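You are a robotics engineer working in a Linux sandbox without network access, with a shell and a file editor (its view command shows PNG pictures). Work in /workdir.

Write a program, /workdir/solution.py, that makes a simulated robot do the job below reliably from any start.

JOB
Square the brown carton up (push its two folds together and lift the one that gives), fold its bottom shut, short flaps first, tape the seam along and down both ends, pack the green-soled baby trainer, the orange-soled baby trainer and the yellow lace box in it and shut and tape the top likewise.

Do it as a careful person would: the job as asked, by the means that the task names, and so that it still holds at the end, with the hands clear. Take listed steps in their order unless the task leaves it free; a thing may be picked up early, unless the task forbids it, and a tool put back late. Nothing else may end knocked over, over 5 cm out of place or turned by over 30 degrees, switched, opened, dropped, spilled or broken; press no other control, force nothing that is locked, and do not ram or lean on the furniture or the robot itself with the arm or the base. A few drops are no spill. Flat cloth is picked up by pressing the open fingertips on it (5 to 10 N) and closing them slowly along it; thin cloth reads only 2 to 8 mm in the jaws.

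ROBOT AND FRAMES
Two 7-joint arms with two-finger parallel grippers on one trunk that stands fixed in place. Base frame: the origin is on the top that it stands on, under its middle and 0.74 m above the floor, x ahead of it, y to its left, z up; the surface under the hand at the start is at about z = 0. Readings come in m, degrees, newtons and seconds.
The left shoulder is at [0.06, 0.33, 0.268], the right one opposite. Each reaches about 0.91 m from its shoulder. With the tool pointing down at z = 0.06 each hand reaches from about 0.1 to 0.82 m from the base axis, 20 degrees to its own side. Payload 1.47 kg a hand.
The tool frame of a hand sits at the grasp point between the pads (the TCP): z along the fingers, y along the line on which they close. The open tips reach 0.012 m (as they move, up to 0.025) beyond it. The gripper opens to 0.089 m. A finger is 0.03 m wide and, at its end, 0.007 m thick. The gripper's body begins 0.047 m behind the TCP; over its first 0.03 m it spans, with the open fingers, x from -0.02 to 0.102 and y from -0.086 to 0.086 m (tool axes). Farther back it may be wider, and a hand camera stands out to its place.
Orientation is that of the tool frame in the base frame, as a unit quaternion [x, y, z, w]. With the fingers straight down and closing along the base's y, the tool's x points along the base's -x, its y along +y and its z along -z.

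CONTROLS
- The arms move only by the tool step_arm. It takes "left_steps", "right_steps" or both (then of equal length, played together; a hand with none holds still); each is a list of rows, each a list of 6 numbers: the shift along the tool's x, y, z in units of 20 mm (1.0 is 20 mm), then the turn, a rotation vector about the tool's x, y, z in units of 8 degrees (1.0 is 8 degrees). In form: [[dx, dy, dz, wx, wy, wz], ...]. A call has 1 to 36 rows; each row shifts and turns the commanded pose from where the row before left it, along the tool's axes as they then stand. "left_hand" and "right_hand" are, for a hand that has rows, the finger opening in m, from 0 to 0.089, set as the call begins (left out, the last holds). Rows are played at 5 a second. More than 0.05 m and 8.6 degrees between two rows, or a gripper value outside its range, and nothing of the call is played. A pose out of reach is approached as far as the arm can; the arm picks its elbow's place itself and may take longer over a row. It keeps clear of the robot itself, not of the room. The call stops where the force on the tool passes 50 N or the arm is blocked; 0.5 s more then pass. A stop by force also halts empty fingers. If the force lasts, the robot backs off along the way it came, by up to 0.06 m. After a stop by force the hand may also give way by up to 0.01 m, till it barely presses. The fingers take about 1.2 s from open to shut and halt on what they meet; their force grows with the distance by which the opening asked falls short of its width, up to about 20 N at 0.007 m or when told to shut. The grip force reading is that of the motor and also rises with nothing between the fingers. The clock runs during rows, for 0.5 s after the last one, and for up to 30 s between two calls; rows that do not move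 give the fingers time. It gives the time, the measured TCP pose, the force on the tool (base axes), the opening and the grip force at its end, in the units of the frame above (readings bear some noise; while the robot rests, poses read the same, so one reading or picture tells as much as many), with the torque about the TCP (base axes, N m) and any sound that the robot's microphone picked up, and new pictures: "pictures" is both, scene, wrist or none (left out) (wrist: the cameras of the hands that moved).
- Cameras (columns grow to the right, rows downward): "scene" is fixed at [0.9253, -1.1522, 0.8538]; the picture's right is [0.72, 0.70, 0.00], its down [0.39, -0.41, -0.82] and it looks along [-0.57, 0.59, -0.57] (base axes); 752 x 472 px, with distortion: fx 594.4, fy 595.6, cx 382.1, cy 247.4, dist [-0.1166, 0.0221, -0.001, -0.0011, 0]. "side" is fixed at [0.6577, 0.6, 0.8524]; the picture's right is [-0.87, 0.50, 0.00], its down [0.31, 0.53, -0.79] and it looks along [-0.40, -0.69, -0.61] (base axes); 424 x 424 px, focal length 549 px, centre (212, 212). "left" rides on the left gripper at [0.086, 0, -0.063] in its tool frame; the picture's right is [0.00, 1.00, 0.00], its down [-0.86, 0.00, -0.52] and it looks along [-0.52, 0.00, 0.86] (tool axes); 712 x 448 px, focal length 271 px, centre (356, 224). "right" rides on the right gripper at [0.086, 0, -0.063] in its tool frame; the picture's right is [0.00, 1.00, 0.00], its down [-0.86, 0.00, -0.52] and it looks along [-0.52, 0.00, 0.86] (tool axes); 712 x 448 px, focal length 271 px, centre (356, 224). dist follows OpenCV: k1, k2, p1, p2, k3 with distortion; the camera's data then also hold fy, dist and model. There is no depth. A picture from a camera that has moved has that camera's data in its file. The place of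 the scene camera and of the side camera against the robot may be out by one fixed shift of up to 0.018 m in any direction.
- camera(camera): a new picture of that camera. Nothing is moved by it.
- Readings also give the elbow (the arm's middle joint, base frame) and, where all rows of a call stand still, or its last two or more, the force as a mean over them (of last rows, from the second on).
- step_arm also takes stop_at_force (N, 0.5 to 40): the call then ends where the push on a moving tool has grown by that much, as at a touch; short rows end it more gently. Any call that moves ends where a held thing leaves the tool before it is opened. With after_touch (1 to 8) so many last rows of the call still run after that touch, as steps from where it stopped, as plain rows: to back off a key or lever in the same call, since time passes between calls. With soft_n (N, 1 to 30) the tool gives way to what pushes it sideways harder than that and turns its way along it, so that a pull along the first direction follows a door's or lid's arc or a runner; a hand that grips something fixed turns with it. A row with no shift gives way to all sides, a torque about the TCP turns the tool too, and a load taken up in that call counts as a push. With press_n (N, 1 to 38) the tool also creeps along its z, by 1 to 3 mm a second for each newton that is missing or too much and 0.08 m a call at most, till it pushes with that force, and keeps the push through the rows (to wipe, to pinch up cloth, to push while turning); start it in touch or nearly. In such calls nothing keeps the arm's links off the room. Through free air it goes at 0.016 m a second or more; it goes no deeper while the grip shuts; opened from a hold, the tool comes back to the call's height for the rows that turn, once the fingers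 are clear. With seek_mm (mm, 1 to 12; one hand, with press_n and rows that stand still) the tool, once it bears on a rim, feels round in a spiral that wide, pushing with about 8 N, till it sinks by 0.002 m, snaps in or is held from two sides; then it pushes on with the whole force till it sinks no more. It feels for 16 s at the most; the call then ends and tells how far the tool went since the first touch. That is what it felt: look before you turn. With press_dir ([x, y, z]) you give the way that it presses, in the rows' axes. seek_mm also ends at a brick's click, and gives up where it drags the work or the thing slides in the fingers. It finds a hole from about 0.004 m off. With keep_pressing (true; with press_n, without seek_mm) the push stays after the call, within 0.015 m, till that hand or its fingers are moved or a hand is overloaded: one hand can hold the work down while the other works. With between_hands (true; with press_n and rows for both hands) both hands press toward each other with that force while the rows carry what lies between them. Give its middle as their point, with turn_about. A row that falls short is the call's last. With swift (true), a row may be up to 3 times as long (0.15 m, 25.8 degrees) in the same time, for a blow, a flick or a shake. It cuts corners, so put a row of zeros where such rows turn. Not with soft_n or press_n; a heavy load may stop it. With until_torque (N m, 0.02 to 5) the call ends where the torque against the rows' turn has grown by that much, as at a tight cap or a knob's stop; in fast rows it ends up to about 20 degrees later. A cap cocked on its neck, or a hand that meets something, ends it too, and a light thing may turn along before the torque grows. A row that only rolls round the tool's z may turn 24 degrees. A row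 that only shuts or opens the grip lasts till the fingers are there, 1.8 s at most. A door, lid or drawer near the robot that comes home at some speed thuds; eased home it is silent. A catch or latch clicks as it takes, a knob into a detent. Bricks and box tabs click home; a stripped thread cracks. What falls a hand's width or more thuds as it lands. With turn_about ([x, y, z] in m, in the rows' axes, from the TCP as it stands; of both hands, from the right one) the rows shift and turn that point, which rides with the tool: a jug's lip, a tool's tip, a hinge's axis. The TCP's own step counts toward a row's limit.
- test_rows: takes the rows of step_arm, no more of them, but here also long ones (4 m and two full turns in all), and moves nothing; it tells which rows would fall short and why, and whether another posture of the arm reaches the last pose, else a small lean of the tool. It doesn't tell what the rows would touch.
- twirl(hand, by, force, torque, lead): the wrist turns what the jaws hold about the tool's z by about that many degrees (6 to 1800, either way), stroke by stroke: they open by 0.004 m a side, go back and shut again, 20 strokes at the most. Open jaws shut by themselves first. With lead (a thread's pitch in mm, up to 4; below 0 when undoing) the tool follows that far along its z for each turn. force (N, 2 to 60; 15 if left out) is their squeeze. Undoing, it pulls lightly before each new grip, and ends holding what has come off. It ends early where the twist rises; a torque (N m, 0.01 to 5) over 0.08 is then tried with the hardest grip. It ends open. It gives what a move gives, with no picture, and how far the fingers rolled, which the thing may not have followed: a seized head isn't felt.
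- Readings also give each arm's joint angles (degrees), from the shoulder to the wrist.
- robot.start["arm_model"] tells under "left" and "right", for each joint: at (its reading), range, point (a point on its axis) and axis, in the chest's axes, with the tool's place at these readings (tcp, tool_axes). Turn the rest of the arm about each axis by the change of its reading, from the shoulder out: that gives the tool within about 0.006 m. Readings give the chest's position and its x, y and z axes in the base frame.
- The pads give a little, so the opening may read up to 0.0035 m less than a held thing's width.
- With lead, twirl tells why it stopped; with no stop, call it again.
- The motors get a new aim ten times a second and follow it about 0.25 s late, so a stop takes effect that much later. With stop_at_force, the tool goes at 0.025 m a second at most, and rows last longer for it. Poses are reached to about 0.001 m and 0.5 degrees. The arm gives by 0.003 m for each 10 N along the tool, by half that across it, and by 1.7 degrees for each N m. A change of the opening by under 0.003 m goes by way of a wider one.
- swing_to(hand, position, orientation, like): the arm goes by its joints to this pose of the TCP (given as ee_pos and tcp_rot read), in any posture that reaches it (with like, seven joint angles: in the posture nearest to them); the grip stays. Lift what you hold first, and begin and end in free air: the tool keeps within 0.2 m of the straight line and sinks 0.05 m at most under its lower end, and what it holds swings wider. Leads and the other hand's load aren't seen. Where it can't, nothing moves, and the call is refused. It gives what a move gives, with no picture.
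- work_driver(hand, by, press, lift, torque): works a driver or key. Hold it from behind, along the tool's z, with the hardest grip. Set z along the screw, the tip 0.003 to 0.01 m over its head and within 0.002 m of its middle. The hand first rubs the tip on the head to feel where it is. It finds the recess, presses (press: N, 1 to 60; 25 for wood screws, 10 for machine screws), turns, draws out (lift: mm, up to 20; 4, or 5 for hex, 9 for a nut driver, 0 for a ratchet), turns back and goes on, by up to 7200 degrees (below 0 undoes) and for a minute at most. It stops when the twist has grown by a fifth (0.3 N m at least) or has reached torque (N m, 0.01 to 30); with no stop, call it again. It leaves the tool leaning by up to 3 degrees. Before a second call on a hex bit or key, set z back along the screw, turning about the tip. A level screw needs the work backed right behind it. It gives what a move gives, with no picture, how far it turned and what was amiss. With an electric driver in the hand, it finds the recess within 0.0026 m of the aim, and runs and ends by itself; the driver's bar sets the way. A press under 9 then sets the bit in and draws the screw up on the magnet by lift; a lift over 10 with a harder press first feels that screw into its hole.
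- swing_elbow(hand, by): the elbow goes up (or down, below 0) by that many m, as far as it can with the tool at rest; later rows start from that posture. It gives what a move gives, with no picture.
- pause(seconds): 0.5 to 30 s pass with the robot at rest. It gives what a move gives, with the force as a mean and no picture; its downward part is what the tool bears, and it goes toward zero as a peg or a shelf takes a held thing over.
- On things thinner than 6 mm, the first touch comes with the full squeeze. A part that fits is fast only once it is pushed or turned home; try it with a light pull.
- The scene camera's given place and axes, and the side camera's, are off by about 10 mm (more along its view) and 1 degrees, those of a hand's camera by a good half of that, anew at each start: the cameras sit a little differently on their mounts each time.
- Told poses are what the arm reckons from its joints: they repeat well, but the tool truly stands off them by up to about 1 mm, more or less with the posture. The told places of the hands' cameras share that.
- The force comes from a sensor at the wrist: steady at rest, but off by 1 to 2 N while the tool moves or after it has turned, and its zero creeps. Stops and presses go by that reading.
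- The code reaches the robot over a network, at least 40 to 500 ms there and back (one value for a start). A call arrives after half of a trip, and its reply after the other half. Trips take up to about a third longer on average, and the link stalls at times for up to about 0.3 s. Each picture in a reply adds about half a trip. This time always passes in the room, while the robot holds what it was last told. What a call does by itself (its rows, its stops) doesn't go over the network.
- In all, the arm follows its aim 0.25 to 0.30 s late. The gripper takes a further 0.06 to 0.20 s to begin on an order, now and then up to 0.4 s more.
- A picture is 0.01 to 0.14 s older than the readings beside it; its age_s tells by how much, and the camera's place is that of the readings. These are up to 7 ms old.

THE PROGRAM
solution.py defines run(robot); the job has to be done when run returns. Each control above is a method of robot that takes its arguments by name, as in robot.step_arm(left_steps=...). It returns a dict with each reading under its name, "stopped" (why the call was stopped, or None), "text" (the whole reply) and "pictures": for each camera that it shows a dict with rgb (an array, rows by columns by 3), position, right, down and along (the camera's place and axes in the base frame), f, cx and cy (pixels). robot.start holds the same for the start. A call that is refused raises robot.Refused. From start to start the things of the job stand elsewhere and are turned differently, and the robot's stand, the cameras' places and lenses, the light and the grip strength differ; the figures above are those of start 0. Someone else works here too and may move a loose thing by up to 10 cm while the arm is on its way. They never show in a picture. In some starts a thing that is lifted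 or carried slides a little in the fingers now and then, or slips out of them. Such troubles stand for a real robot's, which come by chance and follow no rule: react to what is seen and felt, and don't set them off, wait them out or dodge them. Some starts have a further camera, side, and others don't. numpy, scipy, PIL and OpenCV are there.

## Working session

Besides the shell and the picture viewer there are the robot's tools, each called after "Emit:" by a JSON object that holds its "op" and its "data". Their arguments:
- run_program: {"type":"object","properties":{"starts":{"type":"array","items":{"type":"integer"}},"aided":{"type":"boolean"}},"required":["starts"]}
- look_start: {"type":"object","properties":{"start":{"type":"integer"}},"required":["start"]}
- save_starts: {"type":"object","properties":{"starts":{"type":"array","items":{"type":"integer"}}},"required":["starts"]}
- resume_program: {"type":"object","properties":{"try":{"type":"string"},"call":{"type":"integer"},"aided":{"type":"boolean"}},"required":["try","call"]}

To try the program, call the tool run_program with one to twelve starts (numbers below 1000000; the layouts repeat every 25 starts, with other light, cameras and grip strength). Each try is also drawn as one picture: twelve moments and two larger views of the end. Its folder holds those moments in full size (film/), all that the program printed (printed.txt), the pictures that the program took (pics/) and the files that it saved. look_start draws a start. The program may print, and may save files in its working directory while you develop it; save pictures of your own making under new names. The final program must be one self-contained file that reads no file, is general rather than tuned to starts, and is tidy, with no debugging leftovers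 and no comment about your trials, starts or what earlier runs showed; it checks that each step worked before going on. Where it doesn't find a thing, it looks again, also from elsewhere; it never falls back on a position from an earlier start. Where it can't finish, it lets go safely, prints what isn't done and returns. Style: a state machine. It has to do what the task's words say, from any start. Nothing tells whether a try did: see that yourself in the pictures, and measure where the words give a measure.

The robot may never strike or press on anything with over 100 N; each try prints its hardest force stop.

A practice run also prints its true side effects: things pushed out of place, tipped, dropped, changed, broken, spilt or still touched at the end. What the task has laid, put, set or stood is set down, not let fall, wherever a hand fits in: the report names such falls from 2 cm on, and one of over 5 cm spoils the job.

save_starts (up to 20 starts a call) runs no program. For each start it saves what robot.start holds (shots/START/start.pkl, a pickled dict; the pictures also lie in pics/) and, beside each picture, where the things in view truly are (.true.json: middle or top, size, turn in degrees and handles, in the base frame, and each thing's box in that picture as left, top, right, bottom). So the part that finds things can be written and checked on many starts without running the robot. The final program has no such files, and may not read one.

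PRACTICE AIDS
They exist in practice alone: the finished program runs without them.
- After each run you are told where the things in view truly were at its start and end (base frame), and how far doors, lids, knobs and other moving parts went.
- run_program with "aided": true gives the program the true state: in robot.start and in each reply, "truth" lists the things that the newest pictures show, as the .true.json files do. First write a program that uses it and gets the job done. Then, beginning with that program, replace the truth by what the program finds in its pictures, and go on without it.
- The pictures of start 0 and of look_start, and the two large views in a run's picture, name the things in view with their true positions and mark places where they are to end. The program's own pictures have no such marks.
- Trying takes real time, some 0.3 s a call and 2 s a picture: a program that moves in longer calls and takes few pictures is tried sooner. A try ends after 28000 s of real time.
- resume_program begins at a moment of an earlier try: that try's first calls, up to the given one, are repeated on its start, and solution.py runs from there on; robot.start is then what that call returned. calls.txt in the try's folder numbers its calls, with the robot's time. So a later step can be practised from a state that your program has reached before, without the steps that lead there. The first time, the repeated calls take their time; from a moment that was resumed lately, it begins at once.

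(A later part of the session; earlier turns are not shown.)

```bash
cd /workdir && cat src/d2_eyes.py
```

```text
# ---------------------------------------------------------------- looking

HAND_CAMERA = shift(0.086, 0, -0.063) @ turn(Y, -31.16) @ turn(Z, 90)
POLE_BALLS = np.array(chain(0, 0.018, (0, 0, 0.03), (0, 0, 0.7)))[:, 1:]
TABLE, MAP_CELL = ((-0.1, 0.55), (-0.8, 0.45)), 0.01
ALL_YAWS = np.arange(0, 360, 6)

# Viewpoints: where the camera is, what it looks at, and the heading of the picture's top.
SURVEY = {LEFT: [((0.40, 0.25, 0.46), (0.22, 0.22, 0), 0), ((0.26, 0.04, 0.46), (0.24, 0.1, 0), -80),
                 ((0.17, 0.08, 0.48), (0.3, 0.05, 0), -160), ((0.36, 0.05, 0.50), (0.15, -0.05, 0), 0)],
          RIGHT: [((0.40, -0.25, 0.46), (0.22, -0.22, 0), 0), ((0.26, -0.04, 0.46), (0.24, -0.1, 0), 80),
                  ((0.17, -0.12, 0.48), (0.33, -0.15, 0), 160), ((0.3, -0.62, 0.46), (0.18, -0.58, 0), -40)]}
WIDER_SURVEY = {LEFT: [((0.42, 0.36, 0.42), (0.3, 0.34, 0), 0), ((0.14, 0.09, 0.42), (0.04, 0.18, 0), -50)],
                RIGHT: [((0.42, -0.45, 0.42), (0.32, -0.45, 0), 0), ((0.03, -0.66, 0.46), (0.02, -0.55, 0), -90),
                        ((0.14, -0.09, 0.42), (0.04, -0.18, 0), 50)]}


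def viewing(eye, target, heading):
    """The pose of the tool for a viewpoint."""
    along = np.subtract(target, eye) / norm(np.subtract(target, eye))
    right = np.cross(along, (cos(heading), sin(heading), 0))
    T = shift(eye)
    T[:3, :3] = np.column_stack([right / norm(right), np.cross(along, right / norm(right)), along])
    return T @ inv(HAND_CAMERA)


def around(T, distance, angle):
    """The area and the yaws of the poses near T."""
    return T[:2, 3:] + [-distance, distance], yaw_of(T) + np.arange(-angle, angle + 1, 6)


class Eyes:
    """Finds things with the hands' cameras, and keeps their places and the rig's obstacles up to date."""

    def __init__(self, rig):
        self.rig = rig
        self.mounts, self.greys = dict.fromkeys(HANDS, BASE), dict.fromkeys(HANDS, PLAIN_GREY)
        self.places = {}
        self.stance, self.flaps = FLAT, None
        self.bare_map = None

    def view(self, hand):
        rig = self.rig
        picture = rig.robot.camera(camera=hand)['pictures'][hand]
        arms = [np.c_[centres[0], radii] for centres, radii in (rig.balls(arm, rig.joints(arm)) for arm in HANDS)]
        return View(hand, picture, np.vstack([*arms, POLE_BALLS]), self.mounts[hand], self.greys[hand])

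    def tour(self, viewpoints):
        rig, views = self.rig, []
        for hand in HANDS:
            rig.rest(OTHER[hand])
            for viewpoint in viewpoints[hand]:
                rig.ready({hand: [viewing(*viewpoint)]})
                views.append(self.view(hand))
        return views

    def survey(self, names):
        """Looks the table over for the named things, and learns from the pictures how the cameras see."""
        rig = self.rig
        if not self.places:
            rig.obstacles[LEAFLET] = [Block(BASE, (0.15, 1), (-1, 1), (0, 0.28)), Block(BASE, (-1, -0.08), (-1, 1), (0, 0.28))]
        views = [self.view(hand) for hand in HANDS]
        for viewpoints in (SURVEY, WIDER_SURVEY):
            views += self.tour(viewpoints)
            pairs = match_features(views)
            self.mounts = calibrate(pairs)
            self.greys = {hand: table_grey([view for view in views if view.hand == hand]) for hand in HANDS}
            for view in views:
                view.adjust(self.mounts[view.hand], self.greys[view.hand])
            names = [name for name in names if not self.find(name, views, TABLE, ALL_YAWS)]
            if not names:
                break
        leaflet = find_leaflet(pairs, self.mounts)
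        if leaflet is not None:
            self.note(LEAFLET, leaflet)
        elif LEAFLET not in self.places:
            rig.obstacles[LEAFLET] = rig.obstacles[LEAFLET][-1:]
        self.map_table(views)
        if names:
            raise Trouble(f'the {names[0]} is nowhere to be seen')

    def map_table(self, views):
        """Marks where there is table with nothing on it but things of the job."""
        cells = np.stack(np.meshgrid(*(np.arange(*span, MAP_CELL) for span in TABLE), 0, indexing='ij'), -1)[:, :, 0]
        self.bare_map = np.nan_to_num(share_of(views, 'grey', cells)) > 0.25
        for name in (*GOODS, GUN, CARTON):
            for block in self.rig.obstacles.get(name, ()):
                self.bare_map |= block.distance(cells) < 0.012

    def bare(self, points):
        cells = (points[:, :2] - np.array(TABLE)[:, 0]) / MAP_CELL
        return map_coordinates(self.bare_map, cells.T, order=0).all()

    def note(self, name, place):
        self.places[name] = place
        self.rig.obstacles[name] = carton_blocks(place, self.stance) if name == CARTON else blocks_of(name, place)

    def expect(self, stance, flaps=None, place=None):
        """Takes on what the hands have done to the carton; flaps are the angles of the short and the long ones."""
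        self.stance, self.flaps = stance, flaps
        self.note(CARTON, self.places[CARTON] if place is None else place)

    def find(self, name, views, area, yaws):
        squared = name == CARTON and self.stance != FLAT
        looks = carton_looks(self.stance, self.flaps) if squared else LOOKS[name]
        fit, place, _ = locate(views, looks, area, yaws, [self.places[name]] if squared else [])
        if fit < 0.45:
            return False
        if name == CARTON and name not in self.places:
            place = facing_sheet(views, place)
        elif name == CARTON and gap(place, self.places[name])[1] > 90:
            place = place @ on_table(0, 0 if squared else -WIDTH, 180)
        self.note(name, place)
        return True

    def spot(self, name, *hands, distance=0.03, angle=18):
        """Measures, from where the hands are, a thing that ought to be about where it was."""
        if not self.find(name, [self.view(hand) for hand in hands], *around(self.places[name], distance, angle)):
            raise Trouble(f'the {name} is not where it was')
        return self.places[name]

    def look_at(self, name):
        """Measures a thing from well above it."""
        ways = [[shift(self.places[name][:3, 3]) @ down(heading) @ shift(0.04, 0, -0.24)] for heading in range(0, 360, 45)]
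        _, hand, index = self.rig.choose(ways)
        if not hand:
            raise Trouble(f'no hand gets over the {name}')
        self.rig.ready_alone(hand, ways[index])
        return self.spot(name, hand, distance=0.13, angle=180)

    def carton(self):
        """Measures the carton from above both its ends."""
        self.rig.ready(both(lambda hand: [edge_on(hand, (0.255, 0.115 * SIDE[hand] - 0.035, 0.35), 12)]))
        self.rig.grip(both(lambda hand: OPEN))
        return self.spot(CARTON, *HANDS, distance=0.13, angle=36)

    def in_carton(self, name, hand):
        floor = self.places[CARTON]
        place, score = search([self.view(hand)], LOOKS[name].marks, *around(floor, LENGTH / 2, 180))
        return score > 0.35 and abs((inv(floor) @ place)[0, 3]) < WIDTH / 2
```

```bash
cd /workdir && sed -n 1,330p src/e_job.py
```

```text
# ---------------------------------------------------------------- poses of the hands

TURNING_SPOT, SQUARING_SPOT, STANDING_SPOT = on_table(0.285, -0.075), on_table(0.232, 0.0), on_table(0.272, -0.035)
BENCH_DEPTH = 0.365
BENCH = [Block(BASE, (0.1, BENCH_DEPTH), (-0.28, 0.125), (0, 1)), Block(BASE, (0.16, 0.305), (-0.32, 0.17), (0, 1))]
GRASP_HEIGHT = {GREEN: 0.044, ORANGE: 0.044, LACES: 0.028}
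GRASP_WIDTH = {GREEN: 0.043, ORANGE: 0.043, LACES: 0.039, GUN: 0.022}
GUN_HOLD = shift(GUN_GRIP) @ down(0) @ turn(Y, 60)
TAPE_TAIL = 0.056


def both(way_of):
    return {hand: way_of(hand) for hand in HANDS}


def edge_on(hand, point, tilt, roll=0.0):
    """The hand, leaning out to its own side, with the narrow side of its fingertips at the point."""
    side = SIDE[hand]
    return shift(point) @ turn(Y, roll) @ turn(X, -side * tilt) @ down(90 * side) @ shift(0.015, 0, -0.023)


def on_long_flap(hand, hinges, angle, radius=0.055, away=0.0, y=-0.005):
    """The shut fingers on the outside of a long flap: the left hand's is the far one."""
    off, side = CARD + away, SIDE[hand]
    x = WIDTH / 2 - radius * sin(angle) + off * cos(angle) + 0.007
    return hinges @ edge_on(hand, (side * x, side * y, 0.014 + radius * cos(angle) + off * sin(angle)), 27, side * 10)


def sheet_way(sheet):
    """The places through which the flat carton goes to the squaring spot. It is turned round clear of the mast."""
    strokes = int(np.ceil(abs(yaw_of(sheet)) / 65))
    yaws = np.linspace(yaw_of(sheet), 0, strokes + 1) if strokes > 1 else ()
    stops = [TURNING_SPOT @ turn(Z, yaw) @ shift(0, WIDTH / 2, 0) for yaw in yaws]
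    return [sheet, *(T for T in stops if gap(T, sheet)[0] > 0.025), SQUARING_SPOT]


def gun_lift(back, aside):
    """Poses of the gun, in the frame in which it lay, as it is raised on its nose, which is drawn back and aside."""
    nose = shift(GUN_NOSE)
    angles = np.arange(0, 91, 5)
    way = [shift(-back * share, aside * share ** 2, z) @ nose @ turn(Y, angle) @ inv(nose) for angle, share, z
           in zip(angles, np.minimum(angles / 45, 1), np.interp(angles, [0, 5, 60], [0, 0.002, 0.008]))]
    return way + [raised(way[-1], 0.08)]


def grasps_of(name, along=None, pitches=(0, 15, -15, 30, -30, 45), headings=(0, 180), leans=(0, 15, -15)):
    """Poses of the tool in a thing's frame that hold it across its width, the plainest first."""
    along = along or ((0, 0.024, -0.024) if name == LACES else (-0.015, 0.005, -0.035))
    return [shift(x, 0, GRASP_HEIGHT[name] + 0.02 * abs(sin(lean))) @ turn(X, lean) @ down(heading) @ turn(Y, pitch)
            for lean in leans for pitch in pitches for x in along for heading in headings]


def opening_for(name):
    return np.ptp(EXTENT[name][1]) + 0.026


def approach(T):
    """The way down to T. Into the bay between the arms' bases it leads from the front."""
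    above, (x, y) = raised(T, 0.1), T[:2, 3]
    entry = [shift(0.22 - x, np.clip(y, -0.14, 0.14) - y, 0.02) @ above] if x < 0.15 and abs(y) < 0.3 else []
    return [*entry, above, T]


def balls_of(name, hold):
    if name == GUN:
        return np.c_[apply(inv(hold), GUN_BALLS[:, :3]), GUN_BALLS[:, 3]]
    along, across, up = EXTENT[name]
    radius = max(across[1], up[1] / 2)
    centres = [(x, 0, up[1] / 2) for x in np.linspace(along[0] + radius, along[1] - radius, 4)]
    return np.c_[apply(inv(hold), centres), np.full(4, radius)]


class Berth:
    """Where one of the goods goes in the carton, and how it has to be held to get there.

    Between the flaps the hand only fits near the middle, with its camera along the seam. So it leans
    to set a thing down toward one side, and then shoves it on to the wall. shove tells from which x
    to which the fingertips then go, how far the hand leans there, and how wide the fingers spread.
    """

    def __init__(self, name, x, y, lean, along, pitches, shove=None):
        self.name, self.x, self.y, self.lean, self.shove = name, x, y, lean, shove
        self.holds = grasps_of(name, [along], pitches, [0], [0])
        if name == LACES:
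            self.holds += [turn(Z, 180) @ hold for hold in self.holds]

    def tool(self, carton, hold):
        level = turn(Z, -90 * np.sign(hold[0, 0])) @ hold
        height = 2 * CARD + level[2, 3] * cos(self.lean) + EXTENT[self.name][1][1] * sin(abs(self.lean))
        return carton @ shift(self.x, self.y + level[1, 3], height) @ turn(Y, -self.lean) @ shift(-level[:3, 3]) @ level

    def shoving(self, carton):
        if not self.shove:
            return []
        first, last, lean, _ = self.shove
        return [carton @ shift(x, 0.047, z) @ turn(Y, -tilt) @ down(-90) @ turn(Y, -5) @ shift(0, 0, -tip_length(0))
                for x, z, tilt in ((first, 0.08, 0), (first, 0.013, 0), (last, 0.013, lean))]


BERTHS = {LACES: Berth(LACES, 0.019, 0.06, 20, 0.018, (-8, 0, -18), shove=(-0.009, 0.027, 14, 0)),
          ORANGE: Berth(ORANGE, -0.019, 0.03, -20, -0.006, (-5, 3, -18), shove=(0.013, 0.006, 0, 0.04)),
          GREEN: Berth(GREEN, 0.003, -0.028, 4, -0.02, (20, 14, 26))}


class Seam:
    """The poses of both hands for taping. The gun is drawn from the carton's left end to its right."""

    def __init__(self, carton, top):
        self.carton, self.top = carton, top
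        out, over = END + ROLLER_RADIUS, ROLLER_RADIUS
        self.crossing = [self.roller(-0.12, 0.085, 20), self.roller(0.078, 0.085, 10)]
        self.coming = [self.roller(out + 0.03, 0.085, 10), self.roller(out + 0.03, -0.04, 10)]
        self.first_end = [self.roller(out, z, 5) for z in np.linspace(-TAPE_TAIL, -0.012, 4)]
        self.first_edge = self.roller(out + 0.008, over + 0.01, 8)
        self.along = [self.roller(y, over, np.interp(y, [-0.11, 0.06], [25, 3])) for y in np.linspace(0.104, -0.104, 9)]
        self.last_edge = [self.roller(-0.104, over + 0.018, lean) for lean in range(32, 73, 8)] + [self.roller(-out - 0.01, over + 0.01, 72)]
        self.last_end = [self.roller(-out, z, 72) for z in np.linspace(-0.013, -TAPE_TAIL, 4)]
        self.cut = self.roller(-out - 0.11, 0.01 - TAPE_TAIL, 65)
        self.steadying = self.holder(0, y=-0.035)
        self.aside = self.holder(0.21 - top, x=-0.125, heading=-70, pitch=20)

    def roller(self, y, z, lean):
        return self.carton @ shift(0, y, self.top + z) @ turn(X, lean) @ turn(Y, 90) @ inv(shift(GUN_ROLLER)) @ GUN_HOLD

    def holder(self, z, y=-0.06, x=0.0, heading=-45, pitch=35):
        return shift(apply(self.carton, (x, y, self.top + z))) @ down(heading) @ turn(Y, pitch) @ shift(0.009, 0, -tip_length(OPEN))

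    def rehearsal(self):
        """The ways of both hands through all of the taping."""
        above, holding = self.holder(0.08), self.holder(0)
        stages = [(raised(self.aside, 0.09), self.crossing[:1]), (self.aside, self.crossing), (above, self.crossing[1:] + self.coming),
                  (holding, [self.first_end[0], self.first_edge, self.along[1]]), (self.holder(0.04), self.along[1:2]),
                  (self.aside, [self.along[1], self.along[-1], self.last_edge[-1]]),
                  (self.steadying, [self.last_edge[-1], self.last_end[-1], self.cut])]
        return {LEFT: [left for left, rights in stages for _ in rights], RIGHT: [T for _, rights in stages for T in rights]}


# ---------------------------------------------------------------- the job

TRIES = 5
RECOVERY = {'back_off': 'free_hands', 'free_hands': 'weigh_up', 'weigh_up': 'give_up', 'look_again': 'back_off'}
TAPING = ('hold_flaps', 'tape_first_end', 'tape_seam', 'tape_last_end', 'check_seam')


class Job:
    """Each state is a method that returns the name of the next state."""

    def __init__(self, robot):
        self.rig = Rig(robot)
        self.eyes = Eyes(self.rig)
        self.state = 'survey'
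        self.home = {}
        self.laid_out, self.packed, self.taped = [], [], []
        self.held = None
        self.interrupted = None
        self.failures = collections.Counter()

    def run(self):
        while self.state != 'done':
            state = self.state
            try:
                self.state = self.step()
            except (Trouble, self.rig.robot.Refused) as trouble:
                print(f'{state}: {trouble}')
                self.failures[state] += 1
                if state not in RECOVERY:
                    self.interrupted = state
                self.state = RECOVERY.get(state, 'back_off')
            if state not in RECOVERY and (self.state not in RECOVERY or self.failures[state] % 3 == 0):
                self.rig.dead_ends.clear()

    def step(self):
        return getattr(self, self.state)()

    # after trouble

    def back_off(self):
        rig = self.rig
        low = {hand: T for hand, T in rig.aim.items() if T[2, 3] < 0.3 or len(rig.load[hand])}
        if low:
            rig.move({hand: [shift(0, -0.1 * T[1, 2], 0.13) @ T] for hand, T in low.items()}, step=0.005, stop_at_force=25)
        return 'free_hands'

    def free_hands(self):
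        if self.held and self.still_held():
            name, hand, hold = self.held
            if name == GUN:
                self.lay_gun_down()
            else:
                spots = [self.eyes.places[name], *itertools.islice(self.free_spots(name, BENCH), 40)]
                self.lay_down(spots[self.rig.choose([approach(spot @ hold) for spot in spots], (), [hand])[2] or 0])
        return 'weigh_up'

    def weigh_up(self):
        hopeless = self.held or max(self.failures.values()) > TRIES
        return 'give_up' if hopeless else 'look_again' if self.home else 'survey'

    def look_again(self):
        self.eyes.survey([name for name in (CARTON, GUN, *GOODS) if name not in self.packed])
        return 'take_gun' if self.interrupted in TAPING else self.interrupted

    def give_up(self):
        steps = {'square the carton up': self.eyes.stance != FLAT, 'shut and tape its bottom': INVERTED in self.taped,
                 **{'pack the ' + name: name in self.packed for name in GOODS}, 'shut and tape its top': UPRIGHT in self.taped}
        print('Not done:', ', '.join(step for step, done in steps.items() if not done) or 'tidy up')
        return 'done'

    # making room

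    def survey(self):
        self.eyes.survey((CARTON, GUN, *GOODS))
        self.home = dict(self.eyes.places)
        return 'clear_bench'

    def clear_bench(self):
        """Lays the goods where they are out of the carton's way and easy to pack from."""
        places = self.eyes.places
        taken = BENCH + [Block(T, *SHEET) for T in fill_in({CARTON: sheet_way(places[CARTON])}, 0.03, 10)[CARTON]]
        for name in sorted(GOODS, key=lambda name: (name == LACES, abs(places[name][1, 3]))):
            awkward = name not in self.laid_out and self.packing_cost(name, places[name]) > FAIR
            if awkward or nearest(taken, footprint(name, places[name])) < 0:
                self.set_aside(name, taken)
                self.laid_out.append(name)
                return 'clear_bench'
        return 'ease_leaflet_back'

    def others(self, name):
        return [block for other, group in self.rig.obstacles.items() if other not in (name, 'fence') for block in group]

    def easiest_hold(self, name, place, holds, hands=HANDS):
        """Which hand takes a thing most easily by which of the holds: (cost, hand, hold)."""
        fingers = finger_balls(opening_for(name))
        holds = [hold for hold in holds if nearest(self.others(name), apply(place @ hold, fingers[:, :3])) > 0.01]
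        cost, hand, index = self.rig.choose([approach(place @ hold) for hold in holds], [name], hands)
        return cost, hand, holds[index] if hand else None

    def packing_cost(self, name, place):
        """How awkward it will be to take a thing from a place once the carton stands."""
        self.rig.obstacles[UPRIGHT] = carton_blocks(STANDING_SPOT, UPRIGHT)
        cost = self.easiest_hold(name, place, BERTHS[name].holds, [LEFT])[0]
        del self.rig.obstacles[UPRIGHT]
        return cost

    def pick(self, name, hand, hold):
        rig, eyes = self.rig, self.eyes
        place = eyes.places[name]
        way = approach(place @ hold)
        rig.grip({hand: opening_for(name)})
        rig.ready_alone(hand, way, [name])
        rig.follow({hand: way[:-1]})
        distance, angle = gap(eyes.spot(name, hand), place)
        if distance > 0.015 or angle > 12:
            raise Trouble(f'the {name} is not where it was')
        T = eyes.places[name] @ hold
        rig.follow({hand: [raised(T, 0.08), T]}, step=0.015, settle=1)
        self.take_hold(name, hand, hold)
        rig.follow({hand: way[-2::-1]}, step=0.015)
        self.check_hold()

    def take_hold(self, name, hand, hold):
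        rig = self.rig
        rig.grip({hand: 0})
        self.held, rig.load[hand] = (name, hand, hold), balls_of(name, hold)
        self.check_hold()
        del rig.obstacles[name]

    def let_go(self, opening):
        hand = self.held[1]
        self.held, self.rig.load[hand] = None, NO_BALLS
        self.rig.grip({hand: opening})

    def still_held(self):
        name, hand, _ = self.held
        if abs(self.rig.width(hand) / GRASP_WIDTH[name] - 1) > 0.4:
            self.let_go(OPEN)
        return bool(self.held)

    def check_hold(self):
        name = self.held[0]
        if not self.still_held():
            raise Trouble(f'the {name} is not in the hand')

    def free_spots(self, name, taken):
        """Places with bare table all round, those first that look handy for the left arm."""
        place, others, spots = self.eyes.places[name], self.others(name), []
        shoulders = np.array([arm.shoulder[:2] for arm in self.rig.arms.values()])
        for yaw in range(-180, 180, 30):
            patch = footprint(name, turn(Z, yaw))
            for middle in corners((np.arange(0.16, 0.53, 0.02), np.arange(-0.44, 0.4, 0.02), [0])):
                points, out = patch + middle, middle[:2] - shoulders[0]
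                if (self.eyes.bare(points) and norm(points[:, None, :2] - shoulders, axis=2).min() > 0.1
                        and all(block.distance(points).min() > 0.012 for block in taken)
                        and (room := nearest(others, points)) > 0.025):
                    heading = wrap(yaw - np.degrees(np.arctan2(out[1], out[0])), 180 if name == LACES else 360)
                    spots.append((((norm(out) - 0.36) / 0.3) ** 2 + shortfall(norm(out), 0.29, 0.04) + (heading / 130) ** 4
                                  + shortfall(room, 0.05, 0.02) + (wrap(yaw - yaw_of(place)) / 200) ** 2, *middle[:2], yaw))
        spots.sort()
        while spots:
            _, x, y, yaw = spots[0]
            yield on_table(x, y, yaw)
            spots = [spot for spot in spots if spot[3] != yaw or np.hypot(spot[1] - x, spot[2] - y) > 0.05]

    def easiest_move(self, name, taken):
        """Which hand best takes a thing by which hold to which free spot."""
        spots = list(itertools.islice(self.free_spots(name, taken), 60))
        limit, best = TOO_AWKWARD, None
        for hand in HANDS:
            taking, _, hold = self.easiest_hold(name, self.eyes.places[name], grasps_of(name), [hand])
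            for spot in spots:
                if limit < taking + 2 * EASY:
                    break
                cost = taking + self.easiest_hold(name, spot, [hold], [hand])[0]
                if cost < limit:
                    cost += min(self.packing_cost(name, spot), 2 * FAIR)
                if cost < limit:
                    limit, best = cost, (hand, hold, spot)
        if not best:
            raise Trouble(f'the {name} cannot be moved to a free spot')
        return best

    def set_aside(self, name, taken=()):
        """Moves one of the goods to a free spot, if it can to one from where it is easy to pack."""
        hand, hold, spot = self.easiest_move(name, taken)
        self.pick(name, hand, hold)
        self.lay_down(spot)

    def lay_down(self, spot):
        rig, (name, hand, hold) = self.rig, self.held
```

```bash
cd /workdir && sed -n 331,700p src/e_job.py
```

```text
        way = approach(spot @ hold)
        rig.ready_alone(hand, way)
        rig.follow({hand: way[:-1]})
        self.set_down(hand, way[-1], opening_for(name))
        self.eyes.note(name, spot)
        rig.follow({hand: way[-2:-1]})
        self.eyes.spot(name, hand)
        rig.follow({hand: way[:1]})

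    def slide(self, name, target, holds, opening):
        """Slides a flat-topped thing to the target under the fingertips, set on it as one of the holds says."""
        rig, place = self.rig, self.eyes.places[name]
        rig.grip(both(lambda hand: opening))
        ways = [[raised(place @ hold, 0.07), *(blend(place, target, share) @ hold for share in np.linspace(0, 1, 9))] for hold in holds]
        _, hand, index = rig.choose(ways, [name])
        if not hand:
            raise Trouble(f'no hand gets at the {name}')
        rig.ready_alone(hand, ways[index], [name])
        way = ways[index][1:]
        rig.follow({hand: [raised(way[0], 0.012)]}, step=0.01)
        if not rig.touch(hand, raised(way[0], -0.012), 5):
            raise Trouble(f'the fingers do not meet the {name}')
        way = [raised(T, rig.aim[hand][2, 3] - T[2, 3] - 0.002) for T in way]
        rig.follow({hand: way[:1]}, settle=1)
        rig.follow({hand: way[1:]}, step=0.008, angle=3, settle=1)
        rig.follow({hand: [raised(way[-1], 0.09)]})
        self.eyes.note(name, target)

    def set_down(self, hand, T, opening):
        """Lowers a held thing till it stands, and lets go."""
        rig = self.rig
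        self.check_hold()
        rig.follow({hand: [raised(T, 0.012)]}, step=0.0055, stop_at_force=10)
        rig.touch(hand, raised(T, -0.006), 2.5)
        self.let_go(opening)

    def ease_leaflet_back(self):
        """Pushes each end of the leaflet's foot back a little if it reaches onto the bench."""
        rig, leaflet = self.rig, self.eyes.places.get(LEAFLET)
        foot = np.outer(np.linspace(-0.5, 0.5, 15), Y) * LEAFLET_WIDTH + 0.01 * Z
        if leaflet is None or nearest(BENCH, apply(leaflet, foot)) > 0:
            return 'place_sheet'
        line = min(BENCH_DEPTH, self.home[LEAFLET][0, 3] + 0.03)
        rig.grip(both(lambda hand: 0))
        for x, y, _ in sorted(apply(leaflet, foot[[2, -3]]), key=lambda end: end[0]):
            ways = [[shift(along, y, z) @ turn(Y, -10) @ turn(X, lean) @ down(heading) @ shift(0, 0, -tip_length(0))
                     for along, z in ((x - 0.03, 0.1), (x - 0.03, 0.024), (line + 0.004, 0.024), (line - 0.02, 0.1))]
                    for lean in (0, 30, -30) for heading in (90, -90)]
            _, hand, index = rig.choose(ways, [LEAFLET, CARTON])
            if hand and x < line + 0.01:
                rig.ready_alone(hand, ways[index], [LEAFLET, CARTON])
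                rig.follow({hand: ways[index]}, step=0.005, stop_at_force=15)
        self.eyes.note(LEAFLET, on_table(line + 0.001, leaflet[1, 3]))
        return 'place_sheet'

    # squaring up

    def place_sheet(self):
        """Slides the flat carton to where both hands can reach its folds."""
        sheet = self.eyes.carton()
        distance, angle = gap(sheet, SQUARING_SPOT)
        if distance < 0.008 and angle < 2.5:
            return 'square_up'
        holds = [shift(x, y - WIDTH / 2, HEIGHT[FLAT] + tip_length(OPEN)) @ down(heading)
                 for x, y in ((0, 0), (0, 0.04), (0.02, 0.08), (0.02, 0.12)) for heading in (90, -90)]
        self.slide(CARTON, sheet_way(sheet)[1], holds, OPEN)
        return 'place_sheet'

    def square_up(self):
        """Pushes the folds together, lifts the one that gives, and bends it past square so that it stays."""
        rig = self.rig
        sheet = self.eyes.places[CARTON]

        def frame(angle):
            return sheet @ shift(0, np.interp(angle, [30, 88], [0, -0.07]), 0)

        def stop(angle, away=0.0):
            return frame(angle) @ edge_on(LEFT, (0, LENGTH / 2 + away, np.interp(angle, [35, 88], [0.002, 0.016])),
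                                          np.interp(angle, [35, 88], [0, 27]))

        def lifter(angle, away=0.0, press=0.0):
            fold = (0, -LENGTH / 2 - WIDTH * cos(angle) - away, CARD + WIDTH * sin(angle) - press)
            tilt, overlap = np.interp(angle, [10, 60], [10, 20]), np.interp(angle, [10, 60, 80], [0.005, 0.02, 0.026])
            return (frame(angle) @ shift(fold) @ turn(Y, np.interp(angle, [30, 80], [12, 0])) @ turn(X, tilt) @ down(0)
                    @ shift(0, -OPEN / 2, overlap - tip_length(OPEN)))

        rising = np.arange(10, 89, 6)
        rig.grip({LEFT: 0.03, RIGHT: OPEN})
        rig.ready({LEFT: [raised(stop(2, 0.012), 0.08), stop(2, 0.012)] + [stop(a) for a in rising],
                   RIGHT: [raised(lifter(2, 0.015), 0.08), lifter(2, 0.015)] + [lifter(a) for a in rising]}, [CARTON])
        rig.follow({LEFT: [stop(2, 0.012)], RIGHT: [lifter(2, 0.015)]}, step=0.012, settle=1)
        squeeze = 0.006
        for angle in (2, 2, 2, 2.5, 3, 4, 6, 10):
            rig.follow({LEFT: [stop(angle, -squeeze)], RIGHT: [lifter(angle, -squeeze)]}, step=0.003, settle=3)
            squeeze += np.clip((35 + rig.force(RIGHT)[1]) / 2500, -0.002, 0.005)
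        easing = [(angle, -squeeze * max(0, 1 - (angle - 10) / 25)) for angle in rising]
        rig.follow({LEFT: [stop(*k) for k in easing], RIGHT: [lifter(*k) for k in easing]}, step=0.005, settle=1)
        for press in np.arange(0.006, 0.016, 0.0015):
            rig.follow({RIGHT: [lifter(88, 0, press)]}, settle=2)
            if rig.force(RIGHT)[2] > 9:
                break
        else:
            raise Trouble('the carton did not open')
        rig.follow({LEFT: [raised(stop(88, 0.02), 0.05), raised(stop(88, 0.06), 0.2)]})
        rig.follow({RIGHT: [lifter(angle, 0, press) for angle in range(93, 134, 5)]}, step=0.007, settle=12)
        rig.follow({RIGHT: [lifter(angle, 0, press / 2) for angle in range(128, 87, -5)] + [raised(lifter(88, 0.02), 0.08)]},
                   step=0.015)
        self.eyes.expect(LYING, place=frame(70))
        return 'stand_up'

    def tip_over(self, stance, next_stance, pin, drift=BASE):
        """Takes the carton between the hands by its ends and tips it a quarter turn away from the robot.

        pin is where the fingers hold it: how far behind the edge it tips over, and how high. The hands
        turn it in the air till the pin is past that edge, then set the edge down and let it pivot.
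        They allow for the drift that the carton has afterwards, as it settles and is worked on.
        """
        rig = self.rig
        edge = self.eyes.carton() @ shift(REACH[stance], 0, 0)
        last_edge = STANDING_SPOT @ inv(drift) @ shift(-REACH[next_stance], 0, 0)
        carried = np.degrees(np.arctan2(*pin)) + 14
        first_roll = 46 - carried

        def hold(hand, edge, angle, reach):
            point = apply(turn(Y, angle), (-pin[0], SIDE[hand] * reach, pin[1]))
            return edge @ edge_on(hand, point, 12, np.interp(angle, [0, carried, 90], [first_roll, 46, 25]))

        def tipping(hand, reach):
            stages = np.r_[np.linspace(0, carried, 5), np.linspace(carried, 90, 7)]
            drawn_in = np.r_[0, 0.06, 0.26, 0.6, np.full(5, 0.9), 0.92, 0.96, 1]
            heights = np.r_[np.full(5, 0.008), np.linspace(-0.001, -0.002, 7)]
            return [hold(hand, raised(blend(edge, last_edge, share), z), angle, reach)
                    for angle, share, z in zip(stages, drawn_in, heights)]

        wide, tight = END + 0.018, END - 0.0035
        coming = both(lambda hand: [raised(hold(hand, edge, 0, wide), 0.07), hold(hand, edge, 0, wide)])
        leaving = both(lambda hand: [tipping(hand, wide)[-1], raised(tipping(hand, wide + 0.015)[-1], 0.11)])
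        rig.grip(both(lambda hand: 0.022))
        rig.ready(both(lambda hand: coming[hand] + tipping(hand, tight) + leaving[hand]), [CARTON])
        rig.follow(coming, settle=2)
        slack = rig.force(LEFT)[1] - rig.force(RIGHT)[1]
        rig.follow(both(lambda hand: [hold(hand, edge, 0, tight)]), step=0.003, settle=3)
        squeeze = (rig.force(LEFT)[1] - rig.force(RIGHT)[1] - slack) / 2
        if squeeze < 2:
            raise Trouble('the carton is not between the hands')
        tight -= (9 - squeeze) / 3000
        rig.follow(both(lambda hand: [hold(hand, edge, 0, tight)] + tipping(hand, tight)), step=0.01, angle=4, settle=1)
        rig.follow(leaving, step=0.008)
        self.eyes.expect(next_stance, None if next_stance == ON_SIDE else (0, 0), STANDING_SPOT)

    def stand_up(self):
        self.tip_over(LYING, INVERTED, (0.097, 0.135), on_table(0, 0, 4))
        return 'fold_short_flaps'

    def lay_on_side(self):
        self.tip_over(INVERTED, ON_SIDE, (0.075, 0.138))
        return 'set_upright'

    def set_upright(self):
        self.tip_over(ON_SIDE, UPRIGHT, (0.07, 0.13), on_table(0.008, 0, -3))
        return 'pack'

    def pack(self):
        rig, eyes, hand = self.rig, self.eyes, LEFT
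        name = next((name for name in GOODS if name not in self.packed), None)
        if name is None:
            return 'fold_short_flaps'
        berth, carton = BERTHS[name], eyes.carton()
        cost, _, hold = self.easiest_hold(name, eyes.places[name], berth.holds, [hand])
        if cost > 2 * FAIR:
            self.set_aside(name)
            return 'pack'
        self.pick(name, hand, hold)
        T, shoving = berth.tool(carton, hold), berth.shoving(carton)
        rig.ready({hand: [raised(T, 0.19), T, *shoving]}, [CARTON])
        self.set_down(hand, T, rig.width(hand) + 0.012)
        rig.follow({hand: [raised(T, 0.06)]}, step=0.008)
        if shoving:
            rig.grip({hand: 0})
            rig.follow({hand: shoving}, step=0.005, angle=3, stop_at_force=10)
            rig.grip({hand: berth.shove[-1]})
            rig.grip({hand: 0})
        rig.follow({hand: [raised(rig.aim[hand], 0.22 - rig.aim[hand][2, 3])]})
        if not eyes.in_carton(name, hand):
            raise Trouble(f'the {name} is not in the carton')
        self.packed.append(name)
        return 'pack'

    def fold_short_flaps(self):
        rig, stance = self.rig, self.eyes.stance
        hinges = raised(self.eyes.carton(), HEIGHT[stance] - 2 * CARD)
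        tilt, deepest = 25, (155 if stance == INVERTED else 106)

        def pusher(hand, angle, radius=0.062, away=0.0):
            off = CARD + away + max(0, 0.03 * sin(angle - 90 + tilt))
            point = (0, SIDE[hand] * (LENGTH / 2 - radius * sin(angle) + off * cos(angle)), radius * cos(angle) + off * sin(angle))
            return hinges @ edge_on(hand, point, tilt, 5)

        coming = both(lambda hand: [pusher(hand, 0, 0.11, 0.04), pusher(hand, 0, away=0.025)])
        folding = both(lambda hand: [pusher(hand, angle) for angle in np.linspace(0, deepest, 16)])
        leaving = both(lambda hand: [pusher(hand, 90), pusher(hand, 45, away=0.01), pusher(hand, 10, 0.13)])
        rig.grip(both(lambda hand: 0.02))
        rig.ready(both(lambda hand: coming[hand] + folding[hand] + leaving[hand]), [CARTON])
        rig.follow(coming)
        rig.follow(folding, step=0.007, settle=8)
        rig.follow(leaving, step=0.012)
        self.eyes.expect(stance, (87 if stance == INVERTED else 54, 0))
        return 'fold_long_flaps' if stance == INVERTED else 'pin_short_flaps'

    def pin_short_flaps(self):
        """Over the goods the short flaps do not stay down, so one hand pins them till the far flap is over them."""
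        rig = self.rig
        hinges = raised(self.eyes.carton(), HEIGHT[UPRIGHT] - CARD)
        pin = hinges @ shift(-0.03, 0, tip_length(OPEN) - 0.028) @ down(180)

        def pusher(angle, radius=0.05, away=0.0):
            return on_long_flap(LEFT, hinges, angle, radius, away, y=0.05)

        coming = [pusher(0, 0.12, 0.02), pusher(0, away=0.02)]
        folding = [pusher(angle) for angle in range(0, 91, 6)]
        rig.grip({LEFT: 0, RIGHT: OPEN})
        rig.ready({LEFT: coming + folding, RIGHT: [raised(pin, 0.12), pin]}, [CARTON])
        rig.follow({LEFT: coming[1:], RIGHT: [pin]}, step=0.005, stop_at_force=20)
        self.bear_down(RIGHT, pin, 12)
        rig.follow({LEFT: folding}, step=0.007)
        self.bear_down(LEFT, raised(folding[-1], 0.002), 22)
        rig.follow({RIGHT: [raised(pin, 0.13)]}, step=0.012)
        return 'fold_last_flap'

    def fold_last_flap(self):
        """Folds the near flap while the other hand's push on the far one keeps the carton in place."""
        rig = self.rig
        hinges = raised(self.eyes.places[CARTON], HEIGHT[UPRIGHT] - CARD)

        def pusher(angle, radius=0.055, away=0.0):
            return on_long_flap(RIGHT, hinges, angle, radius, away, y=-0.02)

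        coming = [pusher(0, 0.12, 0.02), pusher(0, away=0.02)]
        folding = [pusher(angle) for angle in range(0, 91, 6)]
        rig.grip({RIGHT: 0})
        rig.ready({RIGHT: coming + folding}, [CARTON])
        rig.follow({RIGHT: coming})
        rig.follow({RIGHT: folding}, step=0.007, settle=8)
        rig.follow(both(lambda hand: [shift(SIDE[hand] * 0.02, 0, 0.04) @ rig.aim[hand],
                                      shift(SIDE[hand] * 0.03, SIDE[hand] * 0.06, 0.13) @ rig.aim[hand]]), step=0.012)
        self.eyes.expect(self.eyes.stance, (87, 47))
        return 'take_gun'

    def fold_long_flaps(self):
        rig = self.rig
        hinges = raised(self.eyes.carton(), HEIGHT[INVERTED] - CARD)
        coming = both(lambda hand: [shift(0, SIDE[hand] * 0.05, 0) @ on_long_flap(hand, hinges, 0, 0.12, 0.02),
                                    on_long_flap(hand, hinges, 0, 0.1, 0.02), on_long_flap(hand, hinges, 0, away=0.02)])
        folding = both(lambda hand: [on_long_flap(hand, hinges, angle) for angle in range(0, 91, 6)])
        leaving = both(lambda hand: [on_long_flap(hand, hinges, 60), on_long_flap(hand, hinges, 30),
                                     shift(0, SIDE[hand] * 0.08, 0) @ on_long_flap(hand, hinges, 10, 0.13)])
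        rig.grip(both(lambda hand: 0))
        rig.ready(both(lambda hand: coming[hand] + folding[hand] + leaving[hand]), [CARTON])
        rig.follow(coming)
        rig.follow(folding, step=0.007, settle=8)
        rig.follow(leaving, step=0.012)
        self.eyes.expect(self.eyes.stance, (87, 47))
        return 'take_gun'

    def easiest_lift(self, place):
        """A way for the right hand, in the frame of the lying gun, that raises it clear of everything."""
        def room(T):
            return nearest(self.others(GUN), apply(place @ T, GUN_BALLS[:, :3]))

        lifts = [gun_lift(back, aside) for back in (0, 0.1, 0.2, 0.3, 0.4) for aside in (0, -0.06, 0.06)]
        ways = [[raised(GUN_HOLD, 0.09), *(lift @ GUN_HOLD)] for lift in np.array(lifts) if min(map(room, lift)) > min(room(BASE) - 0.005, 0.04)]
        index = self.rig.choose([list(place @ way) for way in ways], [GUN], [RIGHT], FAIR)[2]
        if index is None:
            raise Trouble('the right hand does not get at the tape gun')
        return ways[index]

    def take_gun(self):
        rig, eyes, hand = self.rig, self.eyes, RIGHT
        eyes.carton()
        rig.grip({hand: 0.055})
        lift = self.easiest_lift(eyes.places[GUN])
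        rig.ready_alone(hand, list(eyes.places[GUN] @ lift), [GUN])
        way = eyes.spot(GUN, hand) @ lift
        rig.follow({hand: way[:2]}, step=0.015, settle=1)
        self.take_hold(GUN, hand, GUN_HOLD)
        rig.follow({hand: way[2:]}, settle=2)
        self.check_hold()
        return 'hold_flaps'

    def roll_on(self, hand, way, normal, push, give):
        """Rolls tape on along the way, pushing against the normal. give is the hand's yield in m/N."""
        rig = self.rig
        rig.follow({hand: [shift(normal * 0.012) @ way[0]]}, step=0.012, settle=4)
        unloaded, depth = rig.force(hand), -0.004

        def press(T):
            rig.follow({hand: [shift(-normal * depth) @ T]}, step=0.004, settle=3)
            return push - (rig.force(hand) - unloaded) @ normal

        while (lack := press(way[0])) > 0.1 * push:
            depth += lack * give * 0.7
            if depth > 0.02 + push * give:
                raise Trouble('the roller does not meet the carton')
        for T in way[1:]:
            depth += lack * give * 0.7
            lack = press(T)
        rig.follow({hand: [shift(normal * (0.012 + push * give - depth)) @ way[-1]]}, step=0.006)

    def seam(self):
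        return Seam(self.eyes.places[CARTON], HEIGHT[self.eyes.stance])

    def bear_down(self, hand, T, force):
        """Lowers the fingers on what lies at T till they press on it with the force."""
        rig = self.rig
        for height in np.arange(-0.002, -0.024, -0.002):
            rig.follow({hand: [raised(T, height)]}, step=0.005, settle=2)
            if rig.force(hand)[2] > force:
                return
        raise Trouble('the fingers do not meet the carton')

    def hold_flaps(self):
        """Brings the gun to the start of the seam, and holds the long flaps shut with the other hand."""
        rig, seam = self.rig, self.seam()
        rig.grip({LEFT: 0})
        rig.ready(seam.rehearsal(), [CARTON])
        rig.follow({LEFT: [seam.aside]})
        rig.follow({RIGHT: seam.crossing}, step=0.015)
        rig.follow({LEFT: [seam.holder(0.08)]})
        rig.follow({RIGHT: seam.coming}, step=0.015)
        rig.grip({LEFT: OPEN})
        self.bear_down(LEFT, seam.holder(0), 26)
        self.check_hold()
        return 'tape_first_end'

    def tape_first_end(self):
        rig, seam = self.rig, self.seam()
        self.roll_on(RIGHT, seam.first_end, seam.carton[:3, 1], 4.0, 0.0025)
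        rig.follow({RIGHT: [seam.first_edge]}, step=0.008)
        self.roll_on(RIGHT, seam.along[:2], Z, 7, 0.0005)
        return 'tape_seam'

    def tape_seam(self):
        rig, seam = self.rig, self.seam()
        rig.follow({LEFT: [seam.holder(0.04)]})
        rig.grip({LEFT: 0})
        rig.follow({LEFT: [seam.aside]})
        self.roll_on(RIGHT, seam.along[1:], Z, 7, 0.0005)
        rig.follow({RIGHT: seam.last_edge})
        return 'tape_last_end'

    def tape_last_end(self):
        rig, seam = self.rig, self.seam()
        rig.follow({LEFT: [raised(seam.steadying, 0.03)]})
        rig.grip({LEFT: OPEN})
        self.bear_down(LEFT, seam.steadying, 15)
        self.roll_on(RIGHT, seam.last_end, -seam.carton[:3, 1], 4.5, 0.0012)
        rig.follow({RIGHT: [seam.cut]}, step=0.012)
        rig.follow({LEFT: [raised(seam.steadying, 0.12)]})
        self.eyes.expect(self.eyes.stance, (90, 90))
        return 'put_gun_back'

    def lay_gun_down(self):
        rig, hand, place = self.rig, RIGHT, self.eyes.places[GUN]
        way = list(place @ self.easiest_lift(place))[::-1]
        rig.ready_alone(hand, way)
        self.check_hold()
        rig.follow({hand: way[:-1]}, step=0.015, settle=1)
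        self.let_go(0.055)
        self.eyes.note(GUN, place)
        rig.follow({hand: way[-1:]})
```

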